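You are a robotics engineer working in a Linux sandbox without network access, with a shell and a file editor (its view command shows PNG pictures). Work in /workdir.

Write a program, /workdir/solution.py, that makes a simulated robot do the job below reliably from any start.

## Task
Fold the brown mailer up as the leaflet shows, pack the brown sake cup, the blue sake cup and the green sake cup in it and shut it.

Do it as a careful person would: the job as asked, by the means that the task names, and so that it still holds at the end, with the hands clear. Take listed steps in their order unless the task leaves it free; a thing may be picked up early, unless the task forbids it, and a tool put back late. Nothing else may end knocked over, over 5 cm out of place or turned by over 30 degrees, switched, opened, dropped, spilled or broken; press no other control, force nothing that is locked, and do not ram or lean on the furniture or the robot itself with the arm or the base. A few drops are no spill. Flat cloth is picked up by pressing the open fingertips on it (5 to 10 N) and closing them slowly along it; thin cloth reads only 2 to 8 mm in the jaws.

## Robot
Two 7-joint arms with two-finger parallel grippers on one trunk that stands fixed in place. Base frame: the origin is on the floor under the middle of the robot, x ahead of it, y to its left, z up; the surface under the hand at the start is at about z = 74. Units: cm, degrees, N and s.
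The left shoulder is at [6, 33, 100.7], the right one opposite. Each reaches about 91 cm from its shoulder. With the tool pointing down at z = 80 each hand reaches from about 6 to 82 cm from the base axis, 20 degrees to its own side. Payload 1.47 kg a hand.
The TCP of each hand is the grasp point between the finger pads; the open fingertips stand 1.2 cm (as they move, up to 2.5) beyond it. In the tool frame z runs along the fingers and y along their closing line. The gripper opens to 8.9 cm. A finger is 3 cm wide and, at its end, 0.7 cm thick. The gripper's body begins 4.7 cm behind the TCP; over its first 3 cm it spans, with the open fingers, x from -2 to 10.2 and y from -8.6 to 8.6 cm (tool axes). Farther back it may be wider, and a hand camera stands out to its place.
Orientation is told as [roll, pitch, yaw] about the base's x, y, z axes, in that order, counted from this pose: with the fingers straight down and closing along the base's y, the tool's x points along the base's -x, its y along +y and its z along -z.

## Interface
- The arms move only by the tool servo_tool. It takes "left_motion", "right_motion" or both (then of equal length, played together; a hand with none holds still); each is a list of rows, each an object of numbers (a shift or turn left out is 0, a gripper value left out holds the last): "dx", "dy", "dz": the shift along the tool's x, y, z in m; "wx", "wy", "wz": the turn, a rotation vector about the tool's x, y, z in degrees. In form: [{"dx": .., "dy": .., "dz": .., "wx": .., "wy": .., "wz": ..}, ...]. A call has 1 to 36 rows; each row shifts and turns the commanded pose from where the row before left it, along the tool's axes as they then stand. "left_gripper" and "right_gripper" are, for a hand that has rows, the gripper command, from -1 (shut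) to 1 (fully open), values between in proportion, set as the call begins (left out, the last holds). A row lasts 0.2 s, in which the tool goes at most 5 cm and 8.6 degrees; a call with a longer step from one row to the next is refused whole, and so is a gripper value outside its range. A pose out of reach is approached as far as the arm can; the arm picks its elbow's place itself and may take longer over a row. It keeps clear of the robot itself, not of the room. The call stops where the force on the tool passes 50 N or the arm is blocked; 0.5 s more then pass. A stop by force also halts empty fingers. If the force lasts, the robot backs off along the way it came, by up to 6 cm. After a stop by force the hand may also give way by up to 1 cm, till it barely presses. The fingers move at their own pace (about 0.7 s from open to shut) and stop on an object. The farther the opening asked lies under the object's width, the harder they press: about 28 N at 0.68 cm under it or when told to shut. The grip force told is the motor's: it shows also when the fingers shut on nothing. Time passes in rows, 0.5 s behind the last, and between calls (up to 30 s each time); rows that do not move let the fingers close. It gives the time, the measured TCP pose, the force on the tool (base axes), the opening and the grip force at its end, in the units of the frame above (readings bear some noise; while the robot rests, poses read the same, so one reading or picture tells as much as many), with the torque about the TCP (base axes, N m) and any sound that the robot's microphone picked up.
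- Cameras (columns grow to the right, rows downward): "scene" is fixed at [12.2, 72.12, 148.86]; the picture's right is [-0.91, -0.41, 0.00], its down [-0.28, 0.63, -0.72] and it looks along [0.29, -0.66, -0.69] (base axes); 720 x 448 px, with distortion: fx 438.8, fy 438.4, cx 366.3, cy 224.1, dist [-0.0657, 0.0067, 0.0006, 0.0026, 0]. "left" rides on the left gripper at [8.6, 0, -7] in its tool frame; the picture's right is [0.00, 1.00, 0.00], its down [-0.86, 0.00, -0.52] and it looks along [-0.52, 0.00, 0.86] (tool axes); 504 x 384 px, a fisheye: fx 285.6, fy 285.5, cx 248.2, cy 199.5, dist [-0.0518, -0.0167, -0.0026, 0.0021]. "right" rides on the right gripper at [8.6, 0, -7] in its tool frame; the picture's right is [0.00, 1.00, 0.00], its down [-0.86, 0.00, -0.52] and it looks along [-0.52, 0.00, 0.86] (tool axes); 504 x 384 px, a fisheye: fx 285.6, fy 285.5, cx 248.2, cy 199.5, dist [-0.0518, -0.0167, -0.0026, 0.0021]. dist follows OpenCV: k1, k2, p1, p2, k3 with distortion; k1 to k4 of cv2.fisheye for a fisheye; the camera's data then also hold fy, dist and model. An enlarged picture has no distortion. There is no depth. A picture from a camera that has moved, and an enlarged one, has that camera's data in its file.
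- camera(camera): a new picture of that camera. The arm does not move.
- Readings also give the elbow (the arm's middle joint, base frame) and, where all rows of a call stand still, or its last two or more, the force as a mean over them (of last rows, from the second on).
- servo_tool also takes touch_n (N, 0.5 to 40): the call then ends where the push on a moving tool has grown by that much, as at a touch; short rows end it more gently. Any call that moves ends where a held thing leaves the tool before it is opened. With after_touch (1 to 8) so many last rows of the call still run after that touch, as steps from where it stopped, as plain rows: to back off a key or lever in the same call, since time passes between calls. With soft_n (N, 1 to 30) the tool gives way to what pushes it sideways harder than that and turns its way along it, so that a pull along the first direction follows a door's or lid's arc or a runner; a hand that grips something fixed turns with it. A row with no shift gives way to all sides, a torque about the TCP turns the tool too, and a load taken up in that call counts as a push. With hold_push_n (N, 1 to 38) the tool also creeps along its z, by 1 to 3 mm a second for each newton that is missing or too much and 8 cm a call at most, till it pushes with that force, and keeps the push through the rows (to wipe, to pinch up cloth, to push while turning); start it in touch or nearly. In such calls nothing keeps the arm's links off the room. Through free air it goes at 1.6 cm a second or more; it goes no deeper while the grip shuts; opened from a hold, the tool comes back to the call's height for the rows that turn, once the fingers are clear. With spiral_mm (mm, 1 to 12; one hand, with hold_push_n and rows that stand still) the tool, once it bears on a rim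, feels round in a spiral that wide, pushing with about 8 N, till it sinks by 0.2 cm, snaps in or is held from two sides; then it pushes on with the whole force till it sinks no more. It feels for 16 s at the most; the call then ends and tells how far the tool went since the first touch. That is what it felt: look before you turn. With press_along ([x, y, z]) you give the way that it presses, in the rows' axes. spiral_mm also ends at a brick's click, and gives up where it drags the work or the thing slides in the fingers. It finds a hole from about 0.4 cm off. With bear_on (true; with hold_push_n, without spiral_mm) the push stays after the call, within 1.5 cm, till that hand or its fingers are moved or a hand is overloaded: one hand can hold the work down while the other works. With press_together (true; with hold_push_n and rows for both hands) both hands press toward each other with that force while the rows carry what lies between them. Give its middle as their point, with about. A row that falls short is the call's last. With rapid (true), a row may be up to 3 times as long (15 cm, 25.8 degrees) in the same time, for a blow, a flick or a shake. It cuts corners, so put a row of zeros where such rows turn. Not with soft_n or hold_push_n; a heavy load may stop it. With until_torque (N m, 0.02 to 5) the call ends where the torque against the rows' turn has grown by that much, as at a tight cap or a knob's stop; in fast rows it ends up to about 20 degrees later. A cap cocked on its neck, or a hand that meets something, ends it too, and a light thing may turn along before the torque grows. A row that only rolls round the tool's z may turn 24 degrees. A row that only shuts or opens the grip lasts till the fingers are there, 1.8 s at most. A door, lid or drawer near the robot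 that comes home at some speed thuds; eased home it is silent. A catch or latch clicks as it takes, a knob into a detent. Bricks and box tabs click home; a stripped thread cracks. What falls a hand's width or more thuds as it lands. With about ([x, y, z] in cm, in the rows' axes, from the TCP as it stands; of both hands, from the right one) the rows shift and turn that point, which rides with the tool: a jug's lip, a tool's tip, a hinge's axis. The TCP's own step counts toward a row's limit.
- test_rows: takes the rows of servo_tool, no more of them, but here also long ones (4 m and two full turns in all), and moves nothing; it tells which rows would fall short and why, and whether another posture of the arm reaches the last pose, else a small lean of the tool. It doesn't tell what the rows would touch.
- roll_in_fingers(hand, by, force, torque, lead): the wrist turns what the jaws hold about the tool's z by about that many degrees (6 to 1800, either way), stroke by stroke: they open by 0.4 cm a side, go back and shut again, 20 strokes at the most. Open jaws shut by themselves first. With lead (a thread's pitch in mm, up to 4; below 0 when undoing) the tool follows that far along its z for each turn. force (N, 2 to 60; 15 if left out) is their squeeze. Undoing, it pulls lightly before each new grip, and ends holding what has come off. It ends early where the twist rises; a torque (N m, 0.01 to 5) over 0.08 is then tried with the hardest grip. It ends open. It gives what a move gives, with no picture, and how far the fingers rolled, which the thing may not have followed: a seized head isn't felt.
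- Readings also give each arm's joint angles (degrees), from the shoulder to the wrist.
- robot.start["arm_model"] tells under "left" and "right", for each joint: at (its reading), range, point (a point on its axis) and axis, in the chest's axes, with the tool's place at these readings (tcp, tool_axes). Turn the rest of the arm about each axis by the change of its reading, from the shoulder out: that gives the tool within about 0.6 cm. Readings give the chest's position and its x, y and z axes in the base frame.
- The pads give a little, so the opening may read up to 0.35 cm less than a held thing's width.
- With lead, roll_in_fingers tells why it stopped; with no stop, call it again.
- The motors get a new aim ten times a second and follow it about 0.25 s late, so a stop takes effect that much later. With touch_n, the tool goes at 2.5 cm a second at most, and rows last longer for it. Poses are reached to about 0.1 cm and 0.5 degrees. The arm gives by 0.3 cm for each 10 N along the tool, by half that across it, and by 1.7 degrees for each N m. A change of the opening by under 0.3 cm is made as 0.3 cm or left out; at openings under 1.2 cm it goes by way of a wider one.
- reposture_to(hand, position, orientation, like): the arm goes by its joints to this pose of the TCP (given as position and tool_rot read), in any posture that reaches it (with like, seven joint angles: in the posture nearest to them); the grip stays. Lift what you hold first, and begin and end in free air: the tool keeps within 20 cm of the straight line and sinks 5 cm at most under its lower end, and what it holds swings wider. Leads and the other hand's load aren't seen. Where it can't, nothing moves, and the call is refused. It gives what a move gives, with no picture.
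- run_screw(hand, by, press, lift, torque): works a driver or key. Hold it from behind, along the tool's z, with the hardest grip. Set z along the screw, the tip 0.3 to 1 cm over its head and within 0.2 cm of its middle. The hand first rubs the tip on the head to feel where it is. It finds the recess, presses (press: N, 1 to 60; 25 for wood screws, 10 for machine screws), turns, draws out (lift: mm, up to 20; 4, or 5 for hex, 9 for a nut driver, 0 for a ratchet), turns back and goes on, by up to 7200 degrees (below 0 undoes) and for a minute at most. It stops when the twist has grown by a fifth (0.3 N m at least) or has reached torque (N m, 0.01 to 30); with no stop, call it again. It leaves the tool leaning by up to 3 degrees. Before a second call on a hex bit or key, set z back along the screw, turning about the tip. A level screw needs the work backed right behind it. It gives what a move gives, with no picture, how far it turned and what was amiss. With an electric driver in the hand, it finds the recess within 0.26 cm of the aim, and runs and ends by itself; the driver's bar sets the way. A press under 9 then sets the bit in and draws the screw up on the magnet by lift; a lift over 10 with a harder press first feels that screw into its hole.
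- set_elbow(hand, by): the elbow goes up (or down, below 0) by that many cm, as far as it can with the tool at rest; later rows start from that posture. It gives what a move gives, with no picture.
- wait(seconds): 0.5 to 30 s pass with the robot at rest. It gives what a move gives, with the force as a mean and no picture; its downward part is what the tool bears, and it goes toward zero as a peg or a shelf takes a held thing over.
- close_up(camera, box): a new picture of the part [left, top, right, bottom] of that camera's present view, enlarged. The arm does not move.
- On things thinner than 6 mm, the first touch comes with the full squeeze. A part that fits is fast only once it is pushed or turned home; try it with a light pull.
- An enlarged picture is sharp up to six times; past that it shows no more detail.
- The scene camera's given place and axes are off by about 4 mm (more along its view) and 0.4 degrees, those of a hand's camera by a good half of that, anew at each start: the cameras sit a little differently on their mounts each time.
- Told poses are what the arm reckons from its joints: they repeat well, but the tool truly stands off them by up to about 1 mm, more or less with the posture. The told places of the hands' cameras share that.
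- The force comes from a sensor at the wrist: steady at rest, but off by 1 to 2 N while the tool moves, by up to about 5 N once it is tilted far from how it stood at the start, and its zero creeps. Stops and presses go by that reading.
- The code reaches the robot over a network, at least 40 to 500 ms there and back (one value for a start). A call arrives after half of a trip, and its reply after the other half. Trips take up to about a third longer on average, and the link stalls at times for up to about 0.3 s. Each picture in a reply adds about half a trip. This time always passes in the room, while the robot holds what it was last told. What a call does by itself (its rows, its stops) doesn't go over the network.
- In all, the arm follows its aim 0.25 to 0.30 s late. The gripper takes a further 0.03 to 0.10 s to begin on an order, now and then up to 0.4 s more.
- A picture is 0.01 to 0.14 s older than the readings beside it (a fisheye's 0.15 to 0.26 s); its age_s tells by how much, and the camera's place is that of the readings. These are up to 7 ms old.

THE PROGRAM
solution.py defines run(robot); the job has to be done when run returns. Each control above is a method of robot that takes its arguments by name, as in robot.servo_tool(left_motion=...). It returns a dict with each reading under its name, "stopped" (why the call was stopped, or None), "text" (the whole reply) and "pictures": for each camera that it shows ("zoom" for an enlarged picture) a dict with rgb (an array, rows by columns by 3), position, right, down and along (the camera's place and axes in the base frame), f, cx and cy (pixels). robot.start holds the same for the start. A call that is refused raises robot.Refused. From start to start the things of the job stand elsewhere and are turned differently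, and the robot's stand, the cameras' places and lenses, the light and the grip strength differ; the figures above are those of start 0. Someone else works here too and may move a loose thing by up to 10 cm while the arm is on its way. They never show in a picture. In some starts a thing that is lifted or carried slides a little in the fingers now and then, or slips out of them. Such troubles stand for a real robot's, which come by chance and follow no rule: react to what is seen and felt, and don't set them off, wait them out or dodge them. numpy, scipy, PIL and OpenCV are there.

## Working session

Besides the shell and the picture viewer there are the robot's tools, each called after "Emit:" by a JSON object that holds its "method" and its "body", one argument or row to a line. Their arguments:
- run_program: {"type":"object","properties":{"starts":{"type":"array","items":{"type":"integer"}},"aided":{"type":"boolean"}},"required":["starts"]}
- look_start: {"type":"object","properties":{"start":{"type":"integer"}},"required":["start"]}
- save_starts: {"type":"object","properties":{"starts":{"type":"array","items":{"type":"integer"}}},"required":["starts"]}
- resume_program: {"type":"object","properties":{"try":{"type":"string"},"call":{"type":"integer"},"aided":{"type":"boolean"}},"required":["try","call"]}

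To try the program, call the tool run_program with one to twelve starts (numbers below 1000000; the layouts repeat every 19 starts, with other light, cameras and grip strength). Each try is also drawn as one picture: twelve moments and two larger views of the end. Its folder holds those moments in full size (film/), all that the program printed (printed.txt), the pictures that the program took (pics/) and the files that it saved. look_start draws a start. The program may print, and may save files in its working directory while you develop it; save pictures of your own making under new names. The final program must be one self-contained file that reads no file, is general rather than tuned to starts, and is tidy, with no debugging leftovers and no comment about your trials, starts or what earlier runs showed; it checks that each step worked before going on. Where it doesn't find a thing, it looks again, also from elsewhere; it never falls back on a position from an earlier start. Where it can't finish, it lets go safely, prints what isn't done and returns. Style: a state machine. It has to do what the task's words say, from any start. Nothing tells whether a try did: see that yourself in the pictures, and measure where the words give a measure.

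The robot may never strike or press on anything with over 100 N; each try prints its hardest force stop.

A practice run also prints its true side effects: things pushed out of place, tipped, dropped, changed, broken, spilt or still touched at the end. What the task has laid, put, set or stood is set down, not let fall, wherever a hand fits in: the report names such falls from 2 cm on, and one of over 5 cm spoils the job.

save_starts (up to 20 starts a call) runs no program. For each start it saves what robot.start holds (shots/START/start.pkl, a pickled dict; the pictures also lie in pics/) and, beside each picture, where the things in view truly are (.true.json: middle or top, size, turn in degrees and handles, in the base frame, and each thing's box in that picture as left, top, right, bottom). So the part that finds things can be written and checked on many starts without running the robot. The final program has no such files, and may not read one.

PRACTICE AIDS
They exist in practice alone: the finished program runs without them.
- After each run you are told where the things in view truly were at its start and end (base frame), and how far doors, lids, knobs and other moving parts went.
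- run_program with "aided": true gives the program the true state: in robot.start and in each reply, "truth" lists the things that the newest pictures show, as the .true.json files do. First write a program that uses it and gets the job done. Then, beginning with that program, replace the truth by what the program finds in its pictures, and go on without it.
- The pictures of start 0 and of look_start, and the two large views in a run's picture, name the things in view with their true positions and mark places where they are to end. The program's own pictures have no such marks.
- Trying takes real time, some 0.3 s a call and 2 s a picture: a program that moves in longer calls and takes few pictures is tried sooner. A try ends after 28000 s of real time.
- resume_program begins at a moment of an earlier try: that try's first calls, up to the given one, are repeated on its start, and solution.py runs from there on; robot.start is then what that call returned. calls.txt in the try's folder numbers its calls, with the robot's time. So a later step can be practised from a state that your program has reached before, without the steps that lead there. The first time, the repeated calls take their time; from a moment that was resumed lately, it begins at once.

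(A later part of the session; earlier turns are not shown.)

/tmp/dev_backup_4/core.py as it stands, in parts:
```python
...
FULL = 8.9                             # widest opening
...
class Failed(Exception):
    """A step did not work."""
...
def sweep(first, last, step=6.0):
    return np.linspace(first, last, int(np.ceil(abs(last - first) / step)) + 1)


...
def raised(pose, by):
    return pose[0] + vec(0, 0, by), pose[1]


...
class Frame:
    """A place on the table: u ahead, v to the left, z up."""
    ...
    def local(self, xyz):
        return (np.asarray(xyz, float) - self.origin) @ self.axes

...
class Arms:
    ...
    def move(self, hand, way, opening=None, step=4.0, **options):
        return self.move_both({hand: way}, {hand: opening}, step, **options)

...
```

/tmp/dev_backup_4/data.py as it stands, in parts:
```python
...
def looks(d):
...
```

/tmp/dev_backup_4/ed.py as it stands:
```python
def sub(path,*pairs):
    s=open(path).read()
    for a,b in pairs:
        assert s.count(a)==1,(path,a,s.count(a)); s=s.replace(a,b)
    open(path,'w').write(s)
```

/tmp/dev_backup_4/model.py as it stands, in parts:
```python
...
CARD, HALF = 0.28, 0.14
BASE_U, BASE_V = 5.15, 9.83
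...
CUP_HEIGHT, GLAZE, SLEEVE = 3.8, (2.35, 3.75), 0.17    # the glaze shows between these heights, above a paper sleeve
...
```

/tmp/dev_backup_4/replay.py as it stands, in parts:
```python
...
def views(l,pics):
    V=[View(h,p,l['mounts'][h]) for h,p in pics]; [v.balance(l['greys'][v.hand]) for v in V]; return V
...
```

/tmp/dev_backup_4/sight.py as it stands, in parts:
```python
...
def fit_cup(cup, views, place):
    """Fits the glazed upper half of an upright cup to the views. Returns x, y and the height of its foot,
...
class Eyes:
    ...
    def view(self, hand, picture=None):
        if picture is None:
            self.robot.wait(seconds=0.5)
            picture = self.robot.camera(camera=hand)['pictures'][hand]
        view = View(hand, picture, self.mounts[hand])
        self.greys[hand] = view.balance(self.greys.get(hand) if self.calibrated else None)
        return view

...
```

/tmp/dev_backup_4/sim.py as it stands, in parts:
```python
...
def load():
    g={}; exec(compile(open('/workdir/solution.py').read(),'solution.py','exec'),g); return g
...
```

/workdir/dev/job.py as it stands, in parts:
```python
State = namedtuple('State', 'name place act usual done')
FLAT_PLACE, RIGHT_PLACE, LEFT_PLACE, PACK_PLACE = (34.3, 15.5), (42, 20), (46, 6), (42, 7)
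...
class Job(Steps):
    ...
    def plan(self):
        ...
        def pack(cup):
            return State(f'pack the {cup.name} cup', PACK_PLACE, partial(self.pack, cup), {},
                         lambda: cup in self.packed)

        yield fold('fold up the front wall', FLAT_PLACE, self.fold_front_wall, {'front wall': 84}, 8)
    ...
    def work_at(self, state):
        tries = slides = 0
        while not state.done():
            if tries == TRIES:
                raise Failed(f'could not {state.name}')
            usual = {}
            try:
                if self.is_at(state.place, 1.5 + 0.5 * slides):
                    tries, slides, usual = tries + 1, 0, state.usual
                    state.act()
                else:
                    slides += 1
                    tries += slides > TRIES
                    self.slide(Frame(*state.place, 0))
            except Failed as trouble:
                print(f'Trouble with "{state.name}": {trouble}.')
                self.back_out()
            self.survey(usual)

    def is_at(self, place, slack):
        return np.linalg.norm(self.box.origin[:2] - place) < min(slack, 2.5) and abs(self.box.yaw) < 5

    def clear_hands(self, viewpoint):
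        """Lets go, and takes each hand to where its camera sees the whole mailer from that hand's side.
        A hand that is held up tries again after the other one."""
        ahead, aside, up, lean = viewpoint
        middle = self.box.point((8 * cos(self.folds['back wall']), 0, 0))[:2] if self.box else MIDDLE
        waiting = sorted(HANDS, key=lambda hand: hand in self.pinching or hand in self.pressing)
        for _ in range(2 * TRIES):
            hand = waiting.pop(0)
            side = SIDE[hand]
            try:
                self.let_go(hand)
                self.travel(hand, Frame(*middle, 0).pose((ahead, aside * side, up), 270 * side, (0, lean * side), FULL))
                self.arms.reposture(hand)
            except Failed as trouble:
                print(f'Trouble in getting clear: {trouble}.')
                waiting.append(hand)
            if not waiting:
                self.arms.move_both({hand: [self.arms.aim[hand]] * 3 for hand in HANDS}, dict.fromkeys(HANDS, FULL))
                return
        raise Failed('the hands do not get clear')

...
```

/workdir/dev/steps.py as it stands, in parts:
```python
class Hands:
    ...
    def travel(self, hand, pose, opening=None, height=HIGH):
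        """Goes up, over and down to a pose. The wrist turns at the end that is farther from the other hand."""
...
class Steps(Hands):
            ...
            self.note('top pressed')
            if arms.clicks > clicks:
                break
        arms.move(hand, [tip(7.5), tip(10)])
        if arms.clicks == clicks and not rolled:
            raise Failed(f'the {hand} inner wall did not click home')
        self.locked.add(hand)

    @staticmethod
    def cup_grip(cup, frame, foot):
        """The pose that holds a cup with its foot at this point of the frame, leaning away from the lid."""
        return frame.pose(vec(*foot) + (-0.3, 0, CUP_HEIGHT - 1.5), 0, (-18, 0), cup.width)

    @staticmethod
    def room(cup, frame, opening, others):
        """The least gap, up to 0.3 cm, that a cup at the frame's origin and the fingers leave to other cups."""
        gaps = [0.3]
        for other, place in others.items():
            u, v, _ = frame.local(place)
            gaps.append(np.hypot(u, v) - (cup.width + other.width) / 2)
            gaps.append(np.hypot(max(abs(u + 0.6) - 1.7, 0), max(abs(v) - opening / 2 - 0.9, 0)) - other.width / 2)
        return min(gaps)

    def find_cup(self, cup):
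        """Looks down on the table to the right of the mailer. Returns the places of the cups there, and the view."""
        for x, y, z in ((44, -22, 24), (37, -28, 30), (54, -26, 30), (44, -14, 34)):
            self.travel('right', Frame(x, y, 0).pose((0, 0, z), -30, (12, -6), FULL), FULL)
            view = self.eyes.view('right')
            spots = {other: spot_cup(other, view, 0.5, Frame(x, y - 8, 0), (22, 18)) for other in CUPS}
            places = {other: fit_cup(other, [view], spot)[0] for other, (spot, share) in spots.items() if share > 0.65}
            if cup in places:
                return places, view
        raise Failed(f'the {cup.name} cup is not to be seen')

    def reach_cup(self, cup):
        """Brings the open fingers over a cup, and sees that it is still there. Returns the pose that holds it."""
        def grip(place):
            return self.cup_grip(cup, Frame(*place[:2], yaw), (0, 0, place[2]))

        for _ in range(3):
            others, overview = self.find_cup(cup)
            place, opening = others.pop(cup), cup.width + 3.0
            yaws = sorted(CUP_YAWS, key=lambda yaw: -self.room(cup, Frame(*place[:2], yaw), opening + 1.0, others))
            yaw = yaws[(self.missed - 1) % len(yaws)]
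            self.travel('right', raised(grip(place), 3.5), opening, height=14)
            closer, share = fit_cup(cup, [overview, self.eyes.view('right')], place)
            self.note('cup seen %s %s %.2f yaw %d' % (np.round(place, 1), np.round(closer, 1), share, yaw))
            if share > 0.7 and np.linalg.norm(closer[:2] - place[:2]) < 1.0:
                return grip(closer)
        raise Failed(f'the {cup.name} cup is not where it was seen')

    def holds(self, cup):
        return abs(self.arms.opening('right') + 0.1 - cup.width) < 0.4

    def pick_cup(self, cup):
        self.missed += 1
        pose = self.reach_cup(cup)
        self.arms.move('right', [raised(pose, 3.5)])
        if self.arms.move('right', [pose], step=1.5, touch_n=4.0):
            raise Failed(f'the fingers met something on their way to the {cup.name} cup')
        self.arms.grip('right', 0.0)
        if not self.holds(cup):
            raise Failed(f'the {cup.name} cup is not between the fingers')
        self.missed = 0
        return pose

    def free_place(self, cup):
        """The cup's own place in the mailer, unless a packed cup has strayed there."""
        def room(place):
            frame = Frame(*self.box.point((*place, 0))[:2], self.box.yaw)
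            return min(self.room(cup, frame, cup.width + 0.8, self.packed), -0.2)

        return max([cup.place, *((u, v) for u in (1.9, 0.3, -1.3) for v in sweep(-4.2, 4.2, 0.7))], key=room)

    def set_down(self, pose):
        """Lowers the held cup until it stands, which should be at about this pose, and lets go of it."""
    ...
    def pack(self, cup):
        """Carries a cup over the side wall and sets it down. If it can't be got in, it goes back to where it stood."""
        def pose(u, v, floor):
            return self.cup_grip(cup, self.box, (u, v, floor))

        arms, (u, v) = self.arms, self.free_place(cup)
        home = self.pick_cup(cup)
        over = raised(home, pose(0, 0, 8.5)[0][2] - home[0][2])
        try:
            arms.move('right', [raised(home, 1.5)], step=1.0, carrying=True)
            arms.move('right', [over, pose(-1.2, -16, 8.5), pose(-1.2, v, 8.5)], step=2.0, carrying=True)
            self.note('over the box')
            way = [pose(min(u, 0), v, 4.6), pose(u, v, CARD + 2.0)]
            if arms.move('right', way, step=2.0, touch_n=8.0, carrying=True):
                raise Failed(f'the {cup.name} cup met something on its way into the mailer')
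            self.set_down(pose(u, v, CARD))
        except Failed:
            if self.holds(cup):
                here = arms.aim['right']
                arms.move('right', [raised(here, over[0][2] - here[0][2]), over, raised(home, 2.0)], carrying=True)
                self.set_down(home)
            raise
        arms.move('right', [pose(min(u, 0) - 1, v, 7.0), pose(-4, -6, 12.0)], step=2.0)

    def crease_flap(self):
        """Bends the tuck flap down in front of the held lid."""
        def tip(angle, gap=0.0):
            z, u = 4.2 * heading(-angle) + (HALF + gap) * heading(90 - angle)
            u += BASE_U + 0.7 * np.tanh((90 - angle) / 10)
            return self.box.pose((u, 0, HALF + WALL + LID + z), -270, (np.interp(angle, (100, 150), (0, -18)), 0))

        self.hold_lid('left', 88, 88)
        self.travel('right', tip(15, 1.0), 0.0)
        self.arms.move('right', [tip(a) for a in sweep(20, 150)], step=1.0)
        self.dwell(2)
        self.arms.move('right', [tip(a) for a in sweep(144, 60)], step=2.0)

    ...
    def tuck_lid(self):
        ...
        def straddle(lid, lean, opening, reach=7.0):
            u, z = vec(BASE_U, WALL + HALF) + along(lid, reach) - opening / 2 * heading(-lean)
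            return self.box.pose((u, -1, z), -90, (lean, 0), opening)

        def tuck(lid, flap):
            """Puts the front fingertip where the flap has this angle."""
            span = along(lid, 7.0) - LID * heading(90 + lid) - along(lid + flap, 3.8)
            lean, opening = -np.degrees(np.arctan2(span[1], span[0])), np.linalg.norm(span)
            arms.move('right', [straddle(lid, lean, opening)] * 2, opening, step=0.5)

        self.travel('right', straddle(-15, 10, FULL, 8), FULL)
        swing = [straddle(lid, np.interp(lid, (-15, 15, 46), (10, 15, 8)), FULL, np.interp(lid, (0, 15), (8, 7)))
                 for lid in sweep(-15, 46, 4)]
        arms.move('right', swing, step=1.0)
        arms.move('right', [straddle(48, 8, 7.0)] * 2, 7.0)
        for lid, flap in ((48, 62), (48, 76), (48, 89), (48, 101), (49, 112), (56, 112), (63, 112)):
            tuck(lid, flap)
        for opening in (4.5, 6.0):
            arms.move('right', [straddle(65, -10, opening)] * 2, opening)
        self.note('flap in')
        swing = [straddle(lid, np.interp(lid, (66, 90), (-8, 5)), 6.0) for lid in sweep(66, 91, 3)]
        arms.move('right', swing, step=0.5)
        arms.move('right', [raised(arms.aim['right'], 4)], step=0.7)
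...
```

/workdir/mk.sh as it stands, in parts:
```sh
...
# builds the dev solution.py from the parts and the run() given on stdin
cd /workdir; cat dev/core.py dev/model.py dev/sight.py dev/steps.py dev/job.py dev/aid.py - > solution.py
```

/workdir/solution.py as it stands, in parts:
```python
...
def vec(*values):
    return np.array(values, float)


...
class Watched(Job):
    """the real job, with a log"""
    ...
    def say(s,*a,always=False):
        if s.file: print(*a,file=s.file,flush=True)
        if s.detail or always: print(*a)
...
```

```bash
cd /workdir && cp -r dev /tmp/dev_backup_5 && cat dev/ed.py && python3 - <<'E'
import sys; sys.path.insert(0,'dev')
from ed import sub
sub('dev/steps.py',
('''        """Brings the open fingers over a cup, and sees that it is still there. Returns the pose that holds it."""
        def grip(place):
            return self.cup_grip(cup, Frame(*place[:2], yaw), (0, 0, place[2]))
''','''        """Brings the open fingers over a cup and sees from two sides that it is still there.
        Returns the pose that holds it."""
        def grip(place, yaw):
            return self.cup_grip(cup, Frame(*place[:2], yaw), (0, 0, place[2]))
'''),
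('''            self.travel('right', raised(grip(place), 3.5), opening, height=14)
            closer, share = fit_cup(cup, [overview, self.eyes.view('right')], place)
''','''            views = [overview]
            for side in (0 if yaw < -30 else -45, yaw):
                self.travel('right', raised(grip(place, side), 3.5), opening, height=14)
                views.append(self.eyes.view('right'))
            closer, share = fit_cup(cup, views, place)
'''),
('''            if share > 0.7 and np.linalg.norm(closer[:2] - place[:2]) < 1.0:
                return grip(closer)
''','''            if share > 0.7 and np.linalg.norm(closer - place) < 1.3:
                return grip(closer, yaw)
'''),
('''    def pick_cup(self, cup):
        self.missed += 1
        pose = self.reach_cup(cup)
        self.arms.move('right', [raised(pose, 3.5)])
        if self.arms.move('right', [pose], step=1.5, touch_n=4.0):
            raise Failed(f'the fingers met something on their way to the {cup.name} cup')
        self.arms.grip('right', 0.0)
        if not self.holds(cup):
            raise Failed(f'the {cup.name} cup is not between the fingers')
        self.missed = 0
        return pose
''','''    def take_cup(self, cup, pose):
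        if self.arms.move('right', [pose], step=1.5, touch_n=4.0):
            raise Failed(f'the fingers met something on their way to the {cup.name} cup')
        self.arms.grip('right', 0.0)
        if not self.holds(cup):
            raise Failed(f'the {cup.name} cup is not between the fingers')

    def pick_cup(self, cup):
        self.missed += 1
        pose = self.reach_cup(cup)
        self.arms.move('right', [raised(pose, 3.5)])
        self.take_cup(cup, pose)
        self.missed = 0
        return pose
'''),
('''        arms, (u, v) = self.arms, self.free_place(cup)
''','''        if cup in self.packed:
            return self.shift_cup(cup)
        arms, (u, v) = self.arms, self.free_place(cup)
'''),
('''    def crease_flap(self):
''','''    def is_packed(self, cup):
        """Whether the cup stands in the mailer, clear of the tuck flap's way."""
        return cup in self.packed and self.box.local(self.packed[cup])[0] - cup.width / 2 > 1.0 - BASE_U

    def shift_cup(self, cup):
        """Takes a cup that stands in the mailer back from the front wall."""
        def pose(u):
            return self.box.pose((u + 0.5, v, CARD + CUP_HEIGHT - 1.5), 0, (-8, 0), cup.width)

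        u, v, _ = self.box.local(self.packed[cup])
        self.travel('right', raised(pose(u), 6.0), cup.width + 2.0)
        self.take_cup(cup, pose(u))
        self.arms.move('right', [raised(pose(u), 0.8), raised(pose(-1.2), 0.8)], step=1.0, carrying=True)
        self.set_down(pose(-1.2))

    def crease_flap(self):
'''),
('''        self.travel('right', straddle(-15, 10, FULL, 8), FULL)
        swing = [straddle(lid, np.interp(lid, (-15, 15, 46), (10, 15, 8)), FULL, np.interp(lid, (0, 15), (8, 7)))
                 for lid in sweep(-15, 46, 4)]
''','''        swing = [straddle(lid, np.interp(lid, (-15, 15, 46), (10, 15, 8)), FULL, np.interp(lid, (0, 15), (8, 7)))
                 for lid in sweep(np.clip(self.folds['lid'] - 18, -15, 46), 46, 4)]
        self.travel('right', swing[0], FULL)
'''))
sub('dev/job.py',
('''            return State(f'pack the {cup.name} cup', PACK_PLACE, partial(self.pack, cup), {},
                         lambda: cup in self.packed)
''','''            return State(f'pack the {cup.name} cup', PACK_PLACE, partial(self.pack, cup), {},
                         partial(self.is_packed, cup))
'''),
('''                if self.is_at(state.place, 1.5 + 0.5 * slides):
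''','''                if self.is_at(state.place, 1.5 + 0.5 * slides) or self.is_covered():
'''),
('''    def clear_hands(self, viewpoint):
''','''    def is_covered(self):
        """Whether the lid has come down so far that the mailer can't be slid by its front wall."""
        return len(self.locked) == 2 and self.folds['lid'] > 25

    def clear_hands(self, viewpoint):
'''))
E
cat mk.sh; cat dev/run.py; ls tmp/*.py | tr '\n' ' '; sed -n 1,40p tmp/p_roll2.py; grep -n -E '^(35[0-9]|36[0-9]) ' runs/062_start239/calls.txt | cut -d: -f2 | tr '\n' ';'
```

```text
def sub(path,*pairs):
    s=open(path).read()
    for a,b in pairs:
        assert s.count(a)==1,(path,a,s.count(a)); s=s.replace(a,b)
    open(path,'w').write(s)
#!/bin/bash
# builds the dev solution.py from the parts and the run() given on stdin
cd /workdir; cat dev/core.py dev/model.py dev/sight.py dev/steps.py dev/job.py dev/aid.py - > solution.py
def run(robot):
    j=(Local if 'touch' in vars(robot) else Watched)(robot); j.run(); j.say('end %.0fs fit %.2f err %.2f'%(j.arms.reading['time_s'],*j.worst),always=True)
tmp/cupq.py tmp/elb.py tmp/expo.py tmp/expo2.py tmp/expo3.py tmp/final_040.py tmp/final_055.py tmp/g2.py tmp/g3.py tmp/gain.py tmp/leaf.py tmp/m.py tmp/maskq.py tmp/p_base.py tmp/p_head.py tmp/p_hook.py tmp/p_roll.py tmp/p_roll2.py tmp/p_roll3.py tmp/p_roll4.py tmp/p_roll5.py tmp/p_roll6.py tmp/p_roll7.py tmp/p_roll8.py tmp/p_roll9.py tmp/r3.py tmp/sc.py tmp/sight_055.py tmp/t.py tmp/t1.py tmp/t10.py tmp/t2.py tmp/t3.py tmp/t4.py tmp/t5.py tmp/t6.py tmp/t7.py tmp/t8.py tmp/t9.py tmp/wv.py def run(robot):
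    import pickle
    S={'box': [42.33441585339118, 19.7031506754913, -0.5762741350660576], 'folds': {'front wall': 83.0, 'back wall': 71.5, 'lid': 2.5, 'flap': 31.8, 'left front ear': 82.0, 'left back ear': 85.5, 'left wing': 2.4, 'left outer wall': -6.8, 'left wall top': 4.8, 'left inner wall': 7.5, 'right front ear': 81.4, 'right back ear': 82.3, 'right wing': 0.4, 'right outer wall': 50.0, 'right wall top': 3.5, 'right inner wall': 3.0}}
    j=Job(robot); j.box=Frame(*S['box']); j.folds=S['folds']; j.verbose=False; arms=j.arms; hand='right'; side=-1
    def tip(v, z, opening):
        u, yaw = np.interp(z, (4, 8), (-0.8, -1.8)), side * np.interp(v, (11, 17), (0, 15))
        lean = np.interp(z, (3, 8), (-10, -24))
        return j.box.pose((u, side * (v + opening / 2), z), yaw, (lean, 0), opening)
    def show(tag):
        T={t['name']:t for h in ('left','scene') for t in robot.camera(camera=h)['truth']}; F=true_folds(T); b=true_box(T)
        print(tag,'o',arms.opening(hand),'F',np.round(arms.force(hand)),np.round(arms.force('left')),' '.join('%s=%.0f'%(short(k),v) for k,v in F.items() if 'right' in k and 'wing' not in k or k in('front wall','back wall')),np.round([*b.origin,b.yaw],1) if b else '')
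    print(np.round(arms.pose(hand)[0]-tip(6,8.3,0)[0],2)); show('start')
    for opening in (2.1, 4.2, 6.3):
        arms.move(hand, [tip(5.8, 8.3, opening)] * 2, opening)
    show('open')
    arms.move(hand, [tip(5.5, 5.3, 6.3)], step=0.7); show('down')
    for opening, backing, z in ((5.5, 11.0, 4.8), (4.7, 10.3, 4.1), (3.9, 10.05, 3.4), (3.9, 10.05, 1.5),(3.0, 10.05, 1.6), (2.3, 10.05, 1.9), (1.6, 10.05, 2.2)):
        arms.move(hand, [tip(backing - opening, z, opening)] * 2, opening, step=0.7); show((opening,z))
    for opening in (0.0, 0.8, 1.4, 3.0):
        arms.move(hand, [tip(9.0, 2.3, 0.95)] * 3, opening); show(opening)
350 943.1 s servo_tool;351 945.1 s servo_tool;352 946.0 s reposture_to;353 952.0 s servo_tool;354 953.1 s reposture_to;355 955.0 s servo_tool;356 956.2 s wait;357 956.4 s camera;358 957.8 s wait;359 958.0 s camera;360 966.3 s servo_tool;361 967.5 s wait;362 967.7 s camera;363 970.7 s servo_tool;364 971.9 s wait;365 972.0 s camera;366 973.2 s servo_tool;367 975.3 s servo_tool;368 977.0 s servo_tool;369 978.2 s servo_tool;
```

```bash
cd /workdir && cat > dev/resume.py <<'E'
"""python3 dev/resume.py RUN LOOK_INDEX 'state name' locked [extra code] -> probe on stdout"""
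import sys,pickle,numpy as np
run,k,state,locked=sys.argv[1:5]; l=pickle.load(open(f'runs/{run}/looks.pkl','rb'))[int(k)]
f=lambda d:{a:np.round(b,3).tolist() for a,b in d.items()}
print(f'''def run(robot):
    j=Watched(robot); j.box=Frame(*{np.round(l['box'],2).tolist()}); j.folds={f(l['folds'])}; j.shown=dict(j.folds); j.locked=set({locked.split(',') if locked else []})
    j.eyes.mounts={{h:vec(*m) for h,m in {f(l['mounts'])}.items()}}; j.eyes.greys={{h:vec(*m) for h,m in {f(l['greys'])}.items()}}; j.eyes.calibrated=True
    while j.states[0].name!={state!r}: j.states.pop(0)
    {sys.argv[5] if len(sys.argv)>5 else 'pass'}
    j.run(); j.say('end %.0fs fit %.2f err %.2f'%(j.arms.reading['time_s'],*j.worst),always=True)''')
E
python3 - <<'E'
import pickle
for k,l in enumerate(pickle.load(open('runs/062_start239/looks.pkl','rb'))): print(k,l['state'],end='; ')
E
python3 dev/resume.py 062_start239 13 'pack the brown cup' left,right | ./mk.sh && tail -7 solution.py | cut -c1-200
```

```text
0 fold up the front wall; 1 fold up the front wall; 2 fold up the front wall; 3 lift the tuck flap; 4 fold up the back wall; 5 fold in the left ears; 6 fold in the left ears; 7 fold in the right ears; 8 raise the right outer wall; 9 lock the right inner wall; 10 raise the left outer wall; 11 raise the left outer wall; 12 lock the left inner wall; 13 pack the brown cup; 14 pack the brown cup; 15 pack the blue cup; 16 pack the green cup; 17 fold the tuck flap; 18 fold the right wing; 19 fold the left wing; 20 shut the lid; 21 shut the lid; 22 shut the lid; 23 shut the lid; 24 shut the lid; 25 shut the lid;         s.travel('right',Frame(44,-22,0).pose((0,0,24),-30,(12,-6),FULL),FULL); s.travel('right',raised(pose,4.2),cup.width+3,height=14); return pose
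def run(robot):
    j=Watched(robot); j.box=Frame(*[41.72, 6.89, -0.89]); j.folds={'front wall': 89.824, 'back wall': 89.984, 'lid': 0.526, 'flap': 27.956, 'left front ear': 89.085, 'left back ear': 88.654, 'left win
    j.eyes.mounts={h:vec(*m) for h,m in {'left': [-0.234, 0.203, -0.136, -0.049, -0.033, 0.112], 'right': [0.279, 0.122, -0.144, -0.095, 0.025, -0.253]}.items()}; j.eyes.greys={h:vec(*m) for h,m in {'
    while j.states[0].name!='pack the brown cup': j.states.pop(0)
    pass
    j.run(); j.say('end %.0fs fit %.2f err %.2f'%(j.arms.reading['time_s'],*j.worst),always=True)
```

Emit:
{"method": "resume_program", "body": {
  "try": "062_start239",
  "call": 355,
  "aided": true
}}

```text
start 239: the program ran to its end; ended at 1398 s after 228 calls; force stops 0; side effects: none; picture: runs/063_start239/film.png
truly, at the start (base frame, cm): brown mailer middle [36.8, 14.9, 74.1], turned -99.0 degrees; sake cup middle [45.9, -21.1, 76.8], turned -87.0 degrees; brown mailer inside top [37.2, 14.8, 74.3], turned -99.0 degrees; sake cup middle [37.4, -21.6, 76.8], turned -87.0 degrees; sake cup middle [29.0, -22.1, 76.8], turned -87.0 degrees; order board middle [37.4, -21.6, 74.4], turned -87.0 degrees; brown mailer back wall middle [45.1, 13.7, 74.1], turned to -0.0 degrees (shut 90.0, open 0.0); brown mailer left back ear middle [46.6, 25.3, 74.1], turned to 0.0 degrees (shut 90.0, open 0.0); brown mailer lid middle [53.1, 12.5, 74.1], turned to -0.0 degrees (shut 90.0, open 0.0); brown mailer left outer wall middle [38.8, 27.7, 74.1], turned to -0.0 degrees (shut 90.0, open 0.0); brown mailer left lid wing middle [54.7, 23.3, 74.1], turned to 0.0 degrees (shut 90.0, open 0.0); brown mailer right back ear middle [43.2, 2.1, 74.1], turned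 to 0.0 degrees (shut 90.0, open 0.0); brown mailer front wall middle [28.6, 16.1, 74.1], turned to 0.0 degrees (shut 90.0, open 0.0); brown mailer left wall top middle [39.3, 31.2, 74.1], turned to -0.0 degrees (shut 90.0, open 0.0); brown mailer right outer wall middle [34.9, 2.0, 74.1], turned to -0.0 degrees (shut 90.0, open 0.0); brown mailer right lid wing middle [51.4, 1.6, 74.1], turned to 0.0 degrees (shut 90.0, open 0.0)
truly, at the end (base frame, cm): brown mailer left wall top middle [41.8, 16.5, 80.4], turned to 94.5 degrees (shut 90.0, open 0.0); brown mailer right wall top middle [40.7, -2.5, 80.4], turned to 93.9 degrees (shut 90.0, open 0.0); brown mailer left lid wing middle [41.9, 15.4, 77.9], turned to 95.2 degrees (shut 90.0, open 0.0); brown mailer right lid wing middle [40.9, -1.6, 77.9], turned to 92.3 degrees (shut 90.0, open 0.0); brown mailer left outer wall middle [41.8, 16.8, 77.3], turned to 89.6 degrees (shut 90.0, open 0.0); brown mailer right outer wall middle [40.7, -2.9, 77.3], turned to 89.6 degrees (shut 90.0, open 0.0); brown mailer left inner wall middle [41.7, 16.1, 77.3], turned to 84.9 degrees (shut 90.0, open 0.0); brown mailer right inner wall middle [40.8, -2.1, 77.3], turned to 85.4 degrees (shut 90.0, open 0.0); brown mailer lid middle [41.3, 7.0, 80.2], turned to 91.4 degrees (shut 90.0, open 0.0); brown mailer front wall middle [36.1, 7.3, 77.3], turned to 89.2 degrees (shut 90.0, open 0.0); brown mailer tuck flap middle [36.4, 7.2, 77.2], turned to 88.2 degrees (shut 90.0, open 0.0); order board middle [38.0, -21.2, 74.4], turned -86.0 degrees; brown mailer back wall middle [46.3, 6.7, 77.3], turned to 91.2 degrees (shut 90.0, open 0.0); mailer leaflet middle [77.0, 17.8, 87.3], turned -102.0 degrees
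truly, parts that move: brown mailer back wall turns from 90 (shut) to 0 (open) degrees: -0 at the start, -0 to 138.6 on the way, 91.2 at the end; brown mailer left back ear turns from 90 (shut) to 0 (open) degrees: 0 at the start, -5.9 to 136.8 on the way, 89.5 at the end; brown mailer lid turns from 90 (shut) to 0 (open) degrees: -0 at the start, -2.8 to 91.5 on the way, 91.4 at the end; brown mailer left outer wall turns from 90 (shut) to 0 (open) degrees: -0 at the start, -0 to 90.4 on the way, 89.6 at the end; brown mailer left lid wing turns from 90 (shut) to 0 (open) degrees: 0 at the start, -0.5 to 165.7 on the way, 95.2 at the end; brown mailer right back ear turns from 90 (shut) to 0 (open) degrees: 0 at the start, -5.9 to 135.2 on the way, 89.5 at the end; brown mailer front wall turns from 90 (shut) to 0 (open) degrees: 0 at the start, 0 to 139.6 on the way, 89.2 at the end; brown mailer left wall top turns from 90 (shut) to 0 (open) degrees: -0 at the start, -0 to 98.6 on the way, 94.5 at the end
Trouble with "pack the green cup": the right hand does not reach its place.
Trouble with "pack the green cup": the right hand does not reach its place.
end 1395s fit 0.82 err 0.24
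```

```bash
cd /workdir; grep -v '^  [lr] ' runs/063_start239/log.txt; awk '/^[0-9]+s/{n++} n==1' runs/063_start239/log.txt | head -12; awk '/^[0-9]+s/{n++} n>=3 && n<=5' runs/063_start239/log.txt | grep '^  r' | head -50
```

```text
962s (41.1 6.9 -3) q86   br(-2.5 -4.0) 
   cup down -0.00
994s (41.1 6.8 -3) q82  Rbe=80 br(-1.3 -4.0) 
   cup seen [ 38.2 -21.4   0.5] [ 38.2 -21.3   0.9] 0.82 yaw -45 [ 38.  -21.2  76.8]
   cup down 0.02
1049s (41.0 6.9 -3) q86   br(-1.3 -4.0) bl(1.9 3.8) 
1080s (41.0 6.9 -3) q87   br(-1.3 -3.8) bl(1.9 3.8) 
1111s (41.0 6.9 -3) q87   br(-1.3 -3.4) bl(1.9 3.8) 
   cup seen [ 29.6 -21.7   0.5] [ 29.6 -21.7   0.8] 0.94 yaw -20 [ 29.5 -21.7  76.8]
   cup down -0.04
1164s (41.0 6.9 -3) q86   br(-1.3 -3.4) bl(1.7 4.6) gr(-1.3 2.6) 
1207s (41.3 6.9 -3) q90  flap=80(79)  
1266s (41.6 6.8 -3) q88  Rw=95(92)  
1325s (41.3 6.8 -3) q88 e0.2 Lw=95(95)  
1395s (41.3 6.8 -3) q93 e0.2 lid=91  
end 1395s fit 0.82 err 0.24
962s (41.1 6.9 -3) q86   br(-2.5 -4.0) 
  r 971.7 [-2.  -4.   8.9] F [ 0. -1. -1.] e0.1/0 o 6.36 
  r 974.8 [-2.1 -4.   2.9] F [-0. -1. -1.] e0.0/0 o 6.36 
  r 976.5 [-2.  -4.   2.6] F [-0. -1. -1.] e0.0/0 o 4.25 
  r 977.9 [-0.7 -4.   3.3] F [-1. -0. -1.] e0.1/0 o 4.25 
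  r 979.7 [-0.7 -4.   2.6] F [-1. -0. -1.] e0.8/0 o 4.25 stopped in row 6 (right hand): the force on the tool changed by as much as was asked; the commanded pose now l
   cup down -0.00
  r 981.3 [-0.7 -4.   2.7] F [-0. -1. -1.] e0.0/0 o 5.07 
  r 982.4 [-0.7 -4.   4.7] F [-0. -1. -1.] e0.1/0 o 5.07 
  l 984.1 [-2.6 15.9 29.9] F [-0.  0.  0.] e0.0/0 o 8.84 
  l 985.1 [-2.6 15.9 29.9] F [-0.  0.  0.] e0.0/0 o 8.84 
  r 991.0 [ -0.9 -15.8  29. ] F [-0. -0. -1.] e0.0/0 o 5.07 
  r 1057.2 [  4.4 -28.7  24. ] F [-0. -1. -1.] e0.0/0 o 8.88 
  r 1063.0 [-10.5 -29.2   8.4] F [-0. -0. -1.] e1.6/0 o 6.59 
  r 1064.0 [-10.4 -29.2   8.4] F [ 0. -0. -1.] e1.7/0 o 6.59 
  r 1064.9 [-10.4 -29.3   8.4] F [-0. -1. -1.] e1.7/0 o 6.59 
  r 1066.4 [-10.6 -29.3   8.8] F [-0. -0. -1.] e1.7/0 o 8.07 
  r 1068.0 [-13.1 -29.4  16.5] F [-0. -0. -1.] e1.7/0 o 8.07 
  r 1076.0 [ -1.2 -16.   31.4] F [-0. -0. -1.] e1.7/0 o 8.07 
  r 1076.9 [ -1.3 -16.   29.7] F [-0. -0. -1.] e0.1/0 o 8.07 
  r 1078.0 [ -1.2 -16.   29.7] F [-0. -0. -1.] e0.0/0 o 8.07 
  r 1079.6 [ -1.2 -16.1  30. ] F [-0. -0. -1.] e0.0/0 o 8.88 
  r 1087.8 [  4.5 -28.6  24. ] F [-0. -0. -1.] e0.0/0 o 8.88 
  r 1094.1 [-10.4 -29.2   8.6] F [-0. -1. -1.] e1.8/0 o 6.59 
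  r 1095.0 [-10.4 -29.2   8.5] F [-0. -1. -1.] e1.7/0 o 6.59 
  r 1096.0 [-10.4 -29.2   8.5] F [-0. -1. -1.] e1.7/0 o 6.59 
  r 1097.5 [-10.5 -29.2   8.9] F [-0. -1. -1.] e1.7/0 o 8.07 
  r 1099.0 [-13.  -29.3  16.5] F [-0. -0. -1.] e1.7/0 o 8.07 
  r 1107.0 [ -1.3 -16.   31.4] F [-0. -0. -1.] e1.7/0 o 8.07 
  r 1107.9 [ -1.3 -16.   29.7] F [ 0. -0. -1.] e0.1/0 o 8.07 
  r 1109.2 [ -1.3 -16.   29.7] F [-0. -1. -1.] e0.0/0 o 8.07 
  r 1110.7 [ -1.2 -16.1  30. ] F [ 0. -1. -1.] e0.1/0 o 8.88 
  r 1119.0 [  4.4 -28.7  24. ] F [ 0. -0. -1.] e0.1/0 o 8.88 
  r 1123.9 [-10.4 -28.9   6.8] F [-0. -1. -1.] e0.1/0 o 6.59 
  r 1129.1 [-10.5 -29.1   6.7] F [ 0. -0. -1.] e0.1/0 o 6.59 
  r 1131.6 [-10.3 -29.1   7.1] F [-0. -0. -1.] e0.0/0 o 6.59 
  r 1134.0 [-10.3 -29.    3.6] F [-0. -0. -1.] e0.0/0 o 6.59 
  r 1135.8 [-10.2 -29.1   3.2] F [-0. -0. -1.] e0.1/0 o 3.55 
  r 1136.9 [-10.2 -29.1   4.6] F [ 0. -1. -2.] e0.0/0 o 3.55 
  r 1142.0 [-1.5  2.3 10.8] F [ 0. -0. -1.] e0.0/0 o 3.55 
  r 1145.4 [-1.6  2.2  4.5] F [-0. -1. -1.] e0.1/0 o 3.55 
  r 1148.3 [-1.5  2.3  2.5] F [-0. -0. -1.] e0.8/0 o 3.55 stopped in row 11 (right hand): the force on the tool changed by as much as was asked; the commanded pose now 
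  r 1149.9 [-1.5  2.3  2.6] F [-0. -1. -1.] e0.0/0 o 4.37 
  r 1151.0 [-1.6  2.3  4.6] F [-0. -0. -1.] e0.1/0 o 4.37 
  r 1153.3 [-4.3 -5.9 14.4] F [-0. -0. -1.] e0.1/0 o 4.37 
  r 1161.3 [ -1.4 -15.7  29. ] F [ 0. -0. -1.] e0.2/0 o 4.37 
  r 1162.8 [ -1.4 -15.8  28.9] F [-0. -1. -0.] e0.0/0 o 4.37 
  r 1164.5 [ -1.4 -16.1  30. ] F [-0. -1. -1.] e0.0/0 o 8.88 
```

View /workdir/runs/063_start239/film.png

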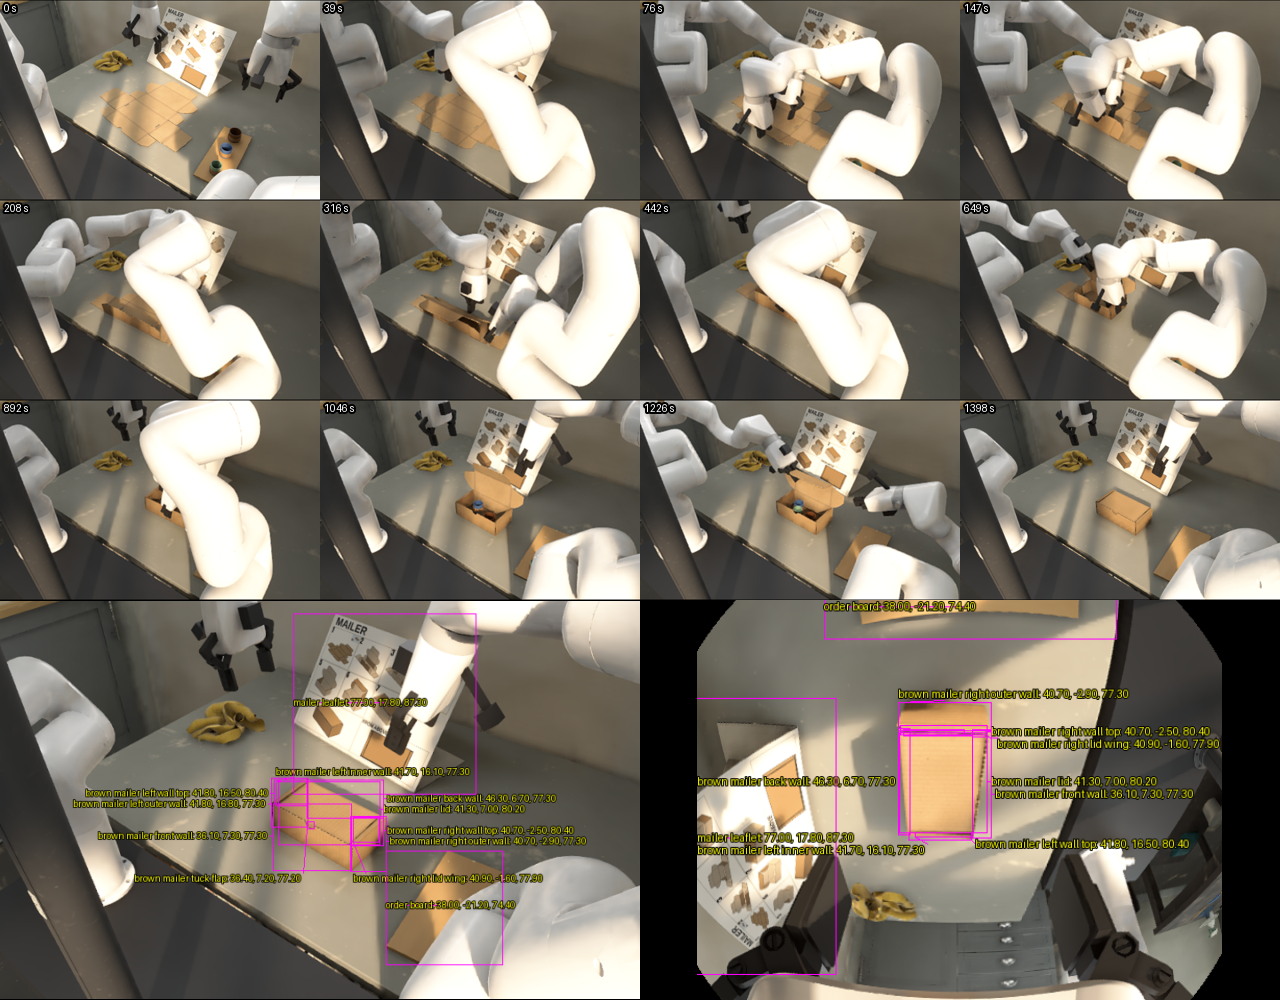

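```bash
cd /workdir && python3 - <<'E'
import sys; sys.path.insert(0,'dev')
from ed import sub
sub('dev/steps.py',
('''        """Brings the open fingers over a cup and sees from two sides that it is still there.
        Returns the pose that holds it."""
        def grip(place, yaw):
''','''        """Brings the open fingers over a cup and sees, at a slant and from above, that it is still there.
        Returns the pose that holds it."""
        def grip(place):
'''),
('''            for side in (0 if yaw < -30 else -45, yaw):
                self.travel('right', raised(grip(place, side), 3.5), opening, height=14)
''','''            for pose in (raised(grip(place), 3.5), self.looking_down(*place[:2], 13)):
                self.travel('right', pose, opening, height=14)
'''),
('''                return grip(closer, yaw)
''','''                return grip(closer)
'''),
('''    def find_cup(self, cup):
''','''    @staticmethod
    def looking_down(x, y, z):
        return Frame(x, y, 0).pose((0, 0, z), -30, (12, -6), FULL)

    def find_cup(self, cup):
'''),
('''Frame(x, y, 0).pose((0, 0, z), -30, (12, -6), FULL), FULL)
            view =''','''self.looking_down(x, y, z), FULL)
            view ='''),
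('''        self.arms.move('right', [raised(pose, 3.5)])
        self.take_cup''','''        self.travel('right', raised(pose, 3.5), height=14)
        self.take_cup'''))
E
python3 dev/resume.py 062_start239 13 'pack the brown cup' left,right "del j.states[3:]" | ./mk.sh; grep -E '^(32[6-9]|33[0-7]) ' runs/062_start239/calls.txt | tr '\n' ';'
```

```text
326 897.4 s reposture_to;327 898.9 s servo_tool;328 900.2 s servo_tool;329 903.4 s servo_tool;330 904.3 s reposture_to;331 906.5 s servo_tool;332 907.7 s wait;333 907.9 s camera;334 909.2 s wait;335 909.4 s camera;336 917.6 s servo_tool;337 918.8 s wait;
```

Emit:
{"method": "resume_program", "body": {
  "try": "062_start239",
  "call": 331,
  "aided": true
}}

```text
start 239: the program ran to its end; ended at 1098 s after 102 calls; force stops 0; side effects: none; picture: runs/064_start239/film.png
truly, at the start (base frame, cm): brown mailer middle [36.8, 14.9, 74.1], turned -99.0 degrees; sake cup middle [45.9, -21.1, 76.8], turned -87.0 degrees; brown mailer inside top [37.2, 14.8, 74.3], turned -99.0 degrees; sake cup middle [37.4, -21.6, 76.8], turned -87.0 degrees; sake cup middle [29.0, -22.1, 76.8], turned -87.0 degrees; order board middle [37.4, -21.6, 74.4], turned -87.0 degrees; brown mailer back wall middle [45.1, 13.7, 74.1], turned to -0.0 degrees (shut 90.0, open 0.0); brown mailer left back ear middle [46.6, 25.3, 74.1], turned to 0.0 degrees (shut 90.0, open 0.0); brown mailer lid middle [53.1, 12.5, 74.1], turned to -0.0 degrees (shut 90.0, open 0.0); brown mailer left outer wall middle [38.8, 27.7, 74.1], turned to -0.0 degrees (shut 90.0, open 0.0); brown mailer left lid wing middle [54.7, 23.3, 74.1], turned to 0.0 degrees (shut 90.0, open 0.0); brown mailer right back ear middle [43.2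, 2.1, 74.1], turned to 0.0 degrees (shut 90.0, open 0.0); brown mailer front wall middle [28.6, 16.1, 74.1], turned to 0.0 degrees (shut 90.0, open 0.0); brown mailer left wall top middle [39.3, 31.2, 74.1], turned to -0.0 degrees (shut 90.0, open 0.0); brown mailer right outer wall middle [34.9, 2.0, 74.1], turned to -0.0 degrees (shut 90.0, open 0.0); brown mailer right lid wing middle [51.4, 1.6, 74.1], turned to 0.0 degrees (shut 90.0, open 0.0)
truly, at the end (base frame, cm): brown mailer middle [41.7, 7.0, 74.1], turned -91.0 degrees; sake cup middle [43.6, 2.6, 76.2], turned -68.0 degrees; brown mailer inside top [42.1, 7.0, 74.3], turned -91.0 degrees; sake cup middle [43.7, 11.2, 76.2], turned -43.0 degrees; sake cup middle [40.2, 7.1, 76.2], turned -43.0 degrees; brown mailer tuck flap middle [45.5, 7.0, 92.8], turned to 30.9 degrees (shut 90.0, open 0.0); brown mailer right lid wing middle [46.7, -4.1, 85.4], turned to 0.1 degrees (shut 90.0, open 0.0); brown mailer left lid wing middle [47.0, 17.9, 85.4], turned to 0.1 degrees (shut 90.0, open 0.0); brown mailer left wall top middle [41.8, 16.5, 80.4], turned to 94.6 degrees (shut 90.0, open 0.0); brown mailer right wall top middle [41.5, -2.5, 80.4], turned to 94.0 degrees (shut 90.0, open 0.0); brown mailer lid middle [46.9, 6.9, 85.4], turned to 0.1 degrees (shut 90.0, open 0.0); brown mailer left outer wall middle [41.8, 16.9, 77.3], turned to 89.6 degrees (shut 90.0, open 0.0); brown mailer right outer wall middle [41.5, -2.8, 77.3], turned to 89.6 degrees (shut 90.0, open 0.0); brown mailer left inner wall middle [41.8, 16.2, 77.3], turned to 84.8 degrees (shut 90.0, open 0.0); brown mailer right inner wall middle [41.5, -2.1, 77.3], turned to 85.3 degrees (shut 90.0, open 0.0); brown mailer front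 wall middle [36.5, 7.1, 77.3], turned to 90.0 degrees (shut 90.0, open 0.0)
truly, parts that move: brown mailer back wall turns from 90 (shut) to 0 (open) degrees: -0 at the start, -0 to 138.6 on the way, 89.5 at the end; brown mailer left back ear turns from 90 (shut) to 0 (open) degrees: 0 at the start, -5.9 to 136.8 on the way, 89.4 at the end; brown mailer lid turns from 90 (shut) to 0 (open) degrees: -0 at the start, -0 to 12.3 on the way, 0.1 at the end; brown mailer left outer wall turns from 90 (shut) to 0 (open) degrees: -0 at the start, -0 to 90.4 on the way, 89.6 at the end; brown mailer left lid wing turns from 90 (shut) to 0 (open) degrees: 0 at the start, -0.2 to 0.4 on the way, 0.1 at the end; brown mailer right back ear turns from 90 (shut) to 0 (open) degrees: 0 at the start, -5.9 to 135.2 on the way, 89.4 at the end; brown mailer front wall turns from 90 (shut) to 0 (open) degrees: 0 at the start, 0 to 139.6 on the way, 90 at the end; brown mailer left wall top turns from 90 (shut) to 0 (open) degrees: -0 at the start, -0 to 98.6 on the way, 94.6 at the end
end 1095s fit 0.84 err 0.18
```

```bash
cd /workdir && grep -v '^  [lr] ' runs/064_start239/log.txt; python3 - <<'E'
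import pickle
J=pickle.load(open('runs/064_start239/joints.pkl','rb')); print(min(j[2] for j in J))
E
python3 dev/final.py; cp solution.py tmp/final_065.py; wc -l solution.py; head -20 solution.py; grep -n "note\|\.log" solution.py
```

```text
914s (41.7 6.9 -1) q85    
   cup seen [ 46.2 -21.2   0.5] [ 44.4 -20.1   0. ] 0.44 yaw -45 [ 43.4 -19.5  76.8]
   cup seen [ 43.4 -19.6   0.5] [ 43.4 -19.5   1. ] 0.98 yaw -20 [ 43.4 -19.5  76.8]
   cup down 0.02
979s (41.7 6.8 -1) q84   br(1.7 -4.0) 
   cup seen [ 37.6 -21.7   0.5] [ 37.6 -21.7   0.9] 0.98 yaw -45 [ 37.4 -21.6  76.8]
   cup down 0.02
1037s (41.7 6.8 -1) q85  Rfe=62(89) br(1.7 -3.6) bl(1.9 4.6) 
   cup seen [ 29.  -22.2   0.5] [ 29.1 -22.2   0.9] 0.97 yaw -45 [ 29.  -22.1  76.8]
   cup down 0.03
1095s (41.7 6.8 -1) q86  Rbe=81(89) br(1.7 -4.0) bl(1.7 4.6) gr(-1.5 0.8) 
end 1095s fit 0.84 err 0.18
19.47488170662613
once only: []
long: []
1233 lines
1232 solution.py
"""Folds a mailer up from its flat blank, packs three sake cups in it and shuts it.

The job is a state machine (class Job). After every action both hands let go and look at the mailer.
A model of its panels is fitted to the two pictures, and what is measured decides what is done next.
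Lengths are in cm, angles in degrees and forces in N.
"""
from collections import namedtuple
from functools import partial

import numpy as np
import cv2
from scipy.ndimage import map_coordinates
from scipy.optimize import approx_fprime, least_squares
from scipy.spatial.transform import Rotation as Rot

TABLE = 74.0
DOWN = np.diag([-1.0, 1.0, -1.0])      # tool axes with the fingers straight down
FULL = 8.9                             # widest opening
HANDS = ('left', 'right')
SIDE = {'left': 1, 'right': -1}
280:        tint = np.log((self.rgb + 6) / (self.rgb[..., 1:2] + 6))
407:        return np.concatenate([np.sign(miss) * scale * np.sqrt(np.log1p(miss ** 2)), (values - first) / slack])
```

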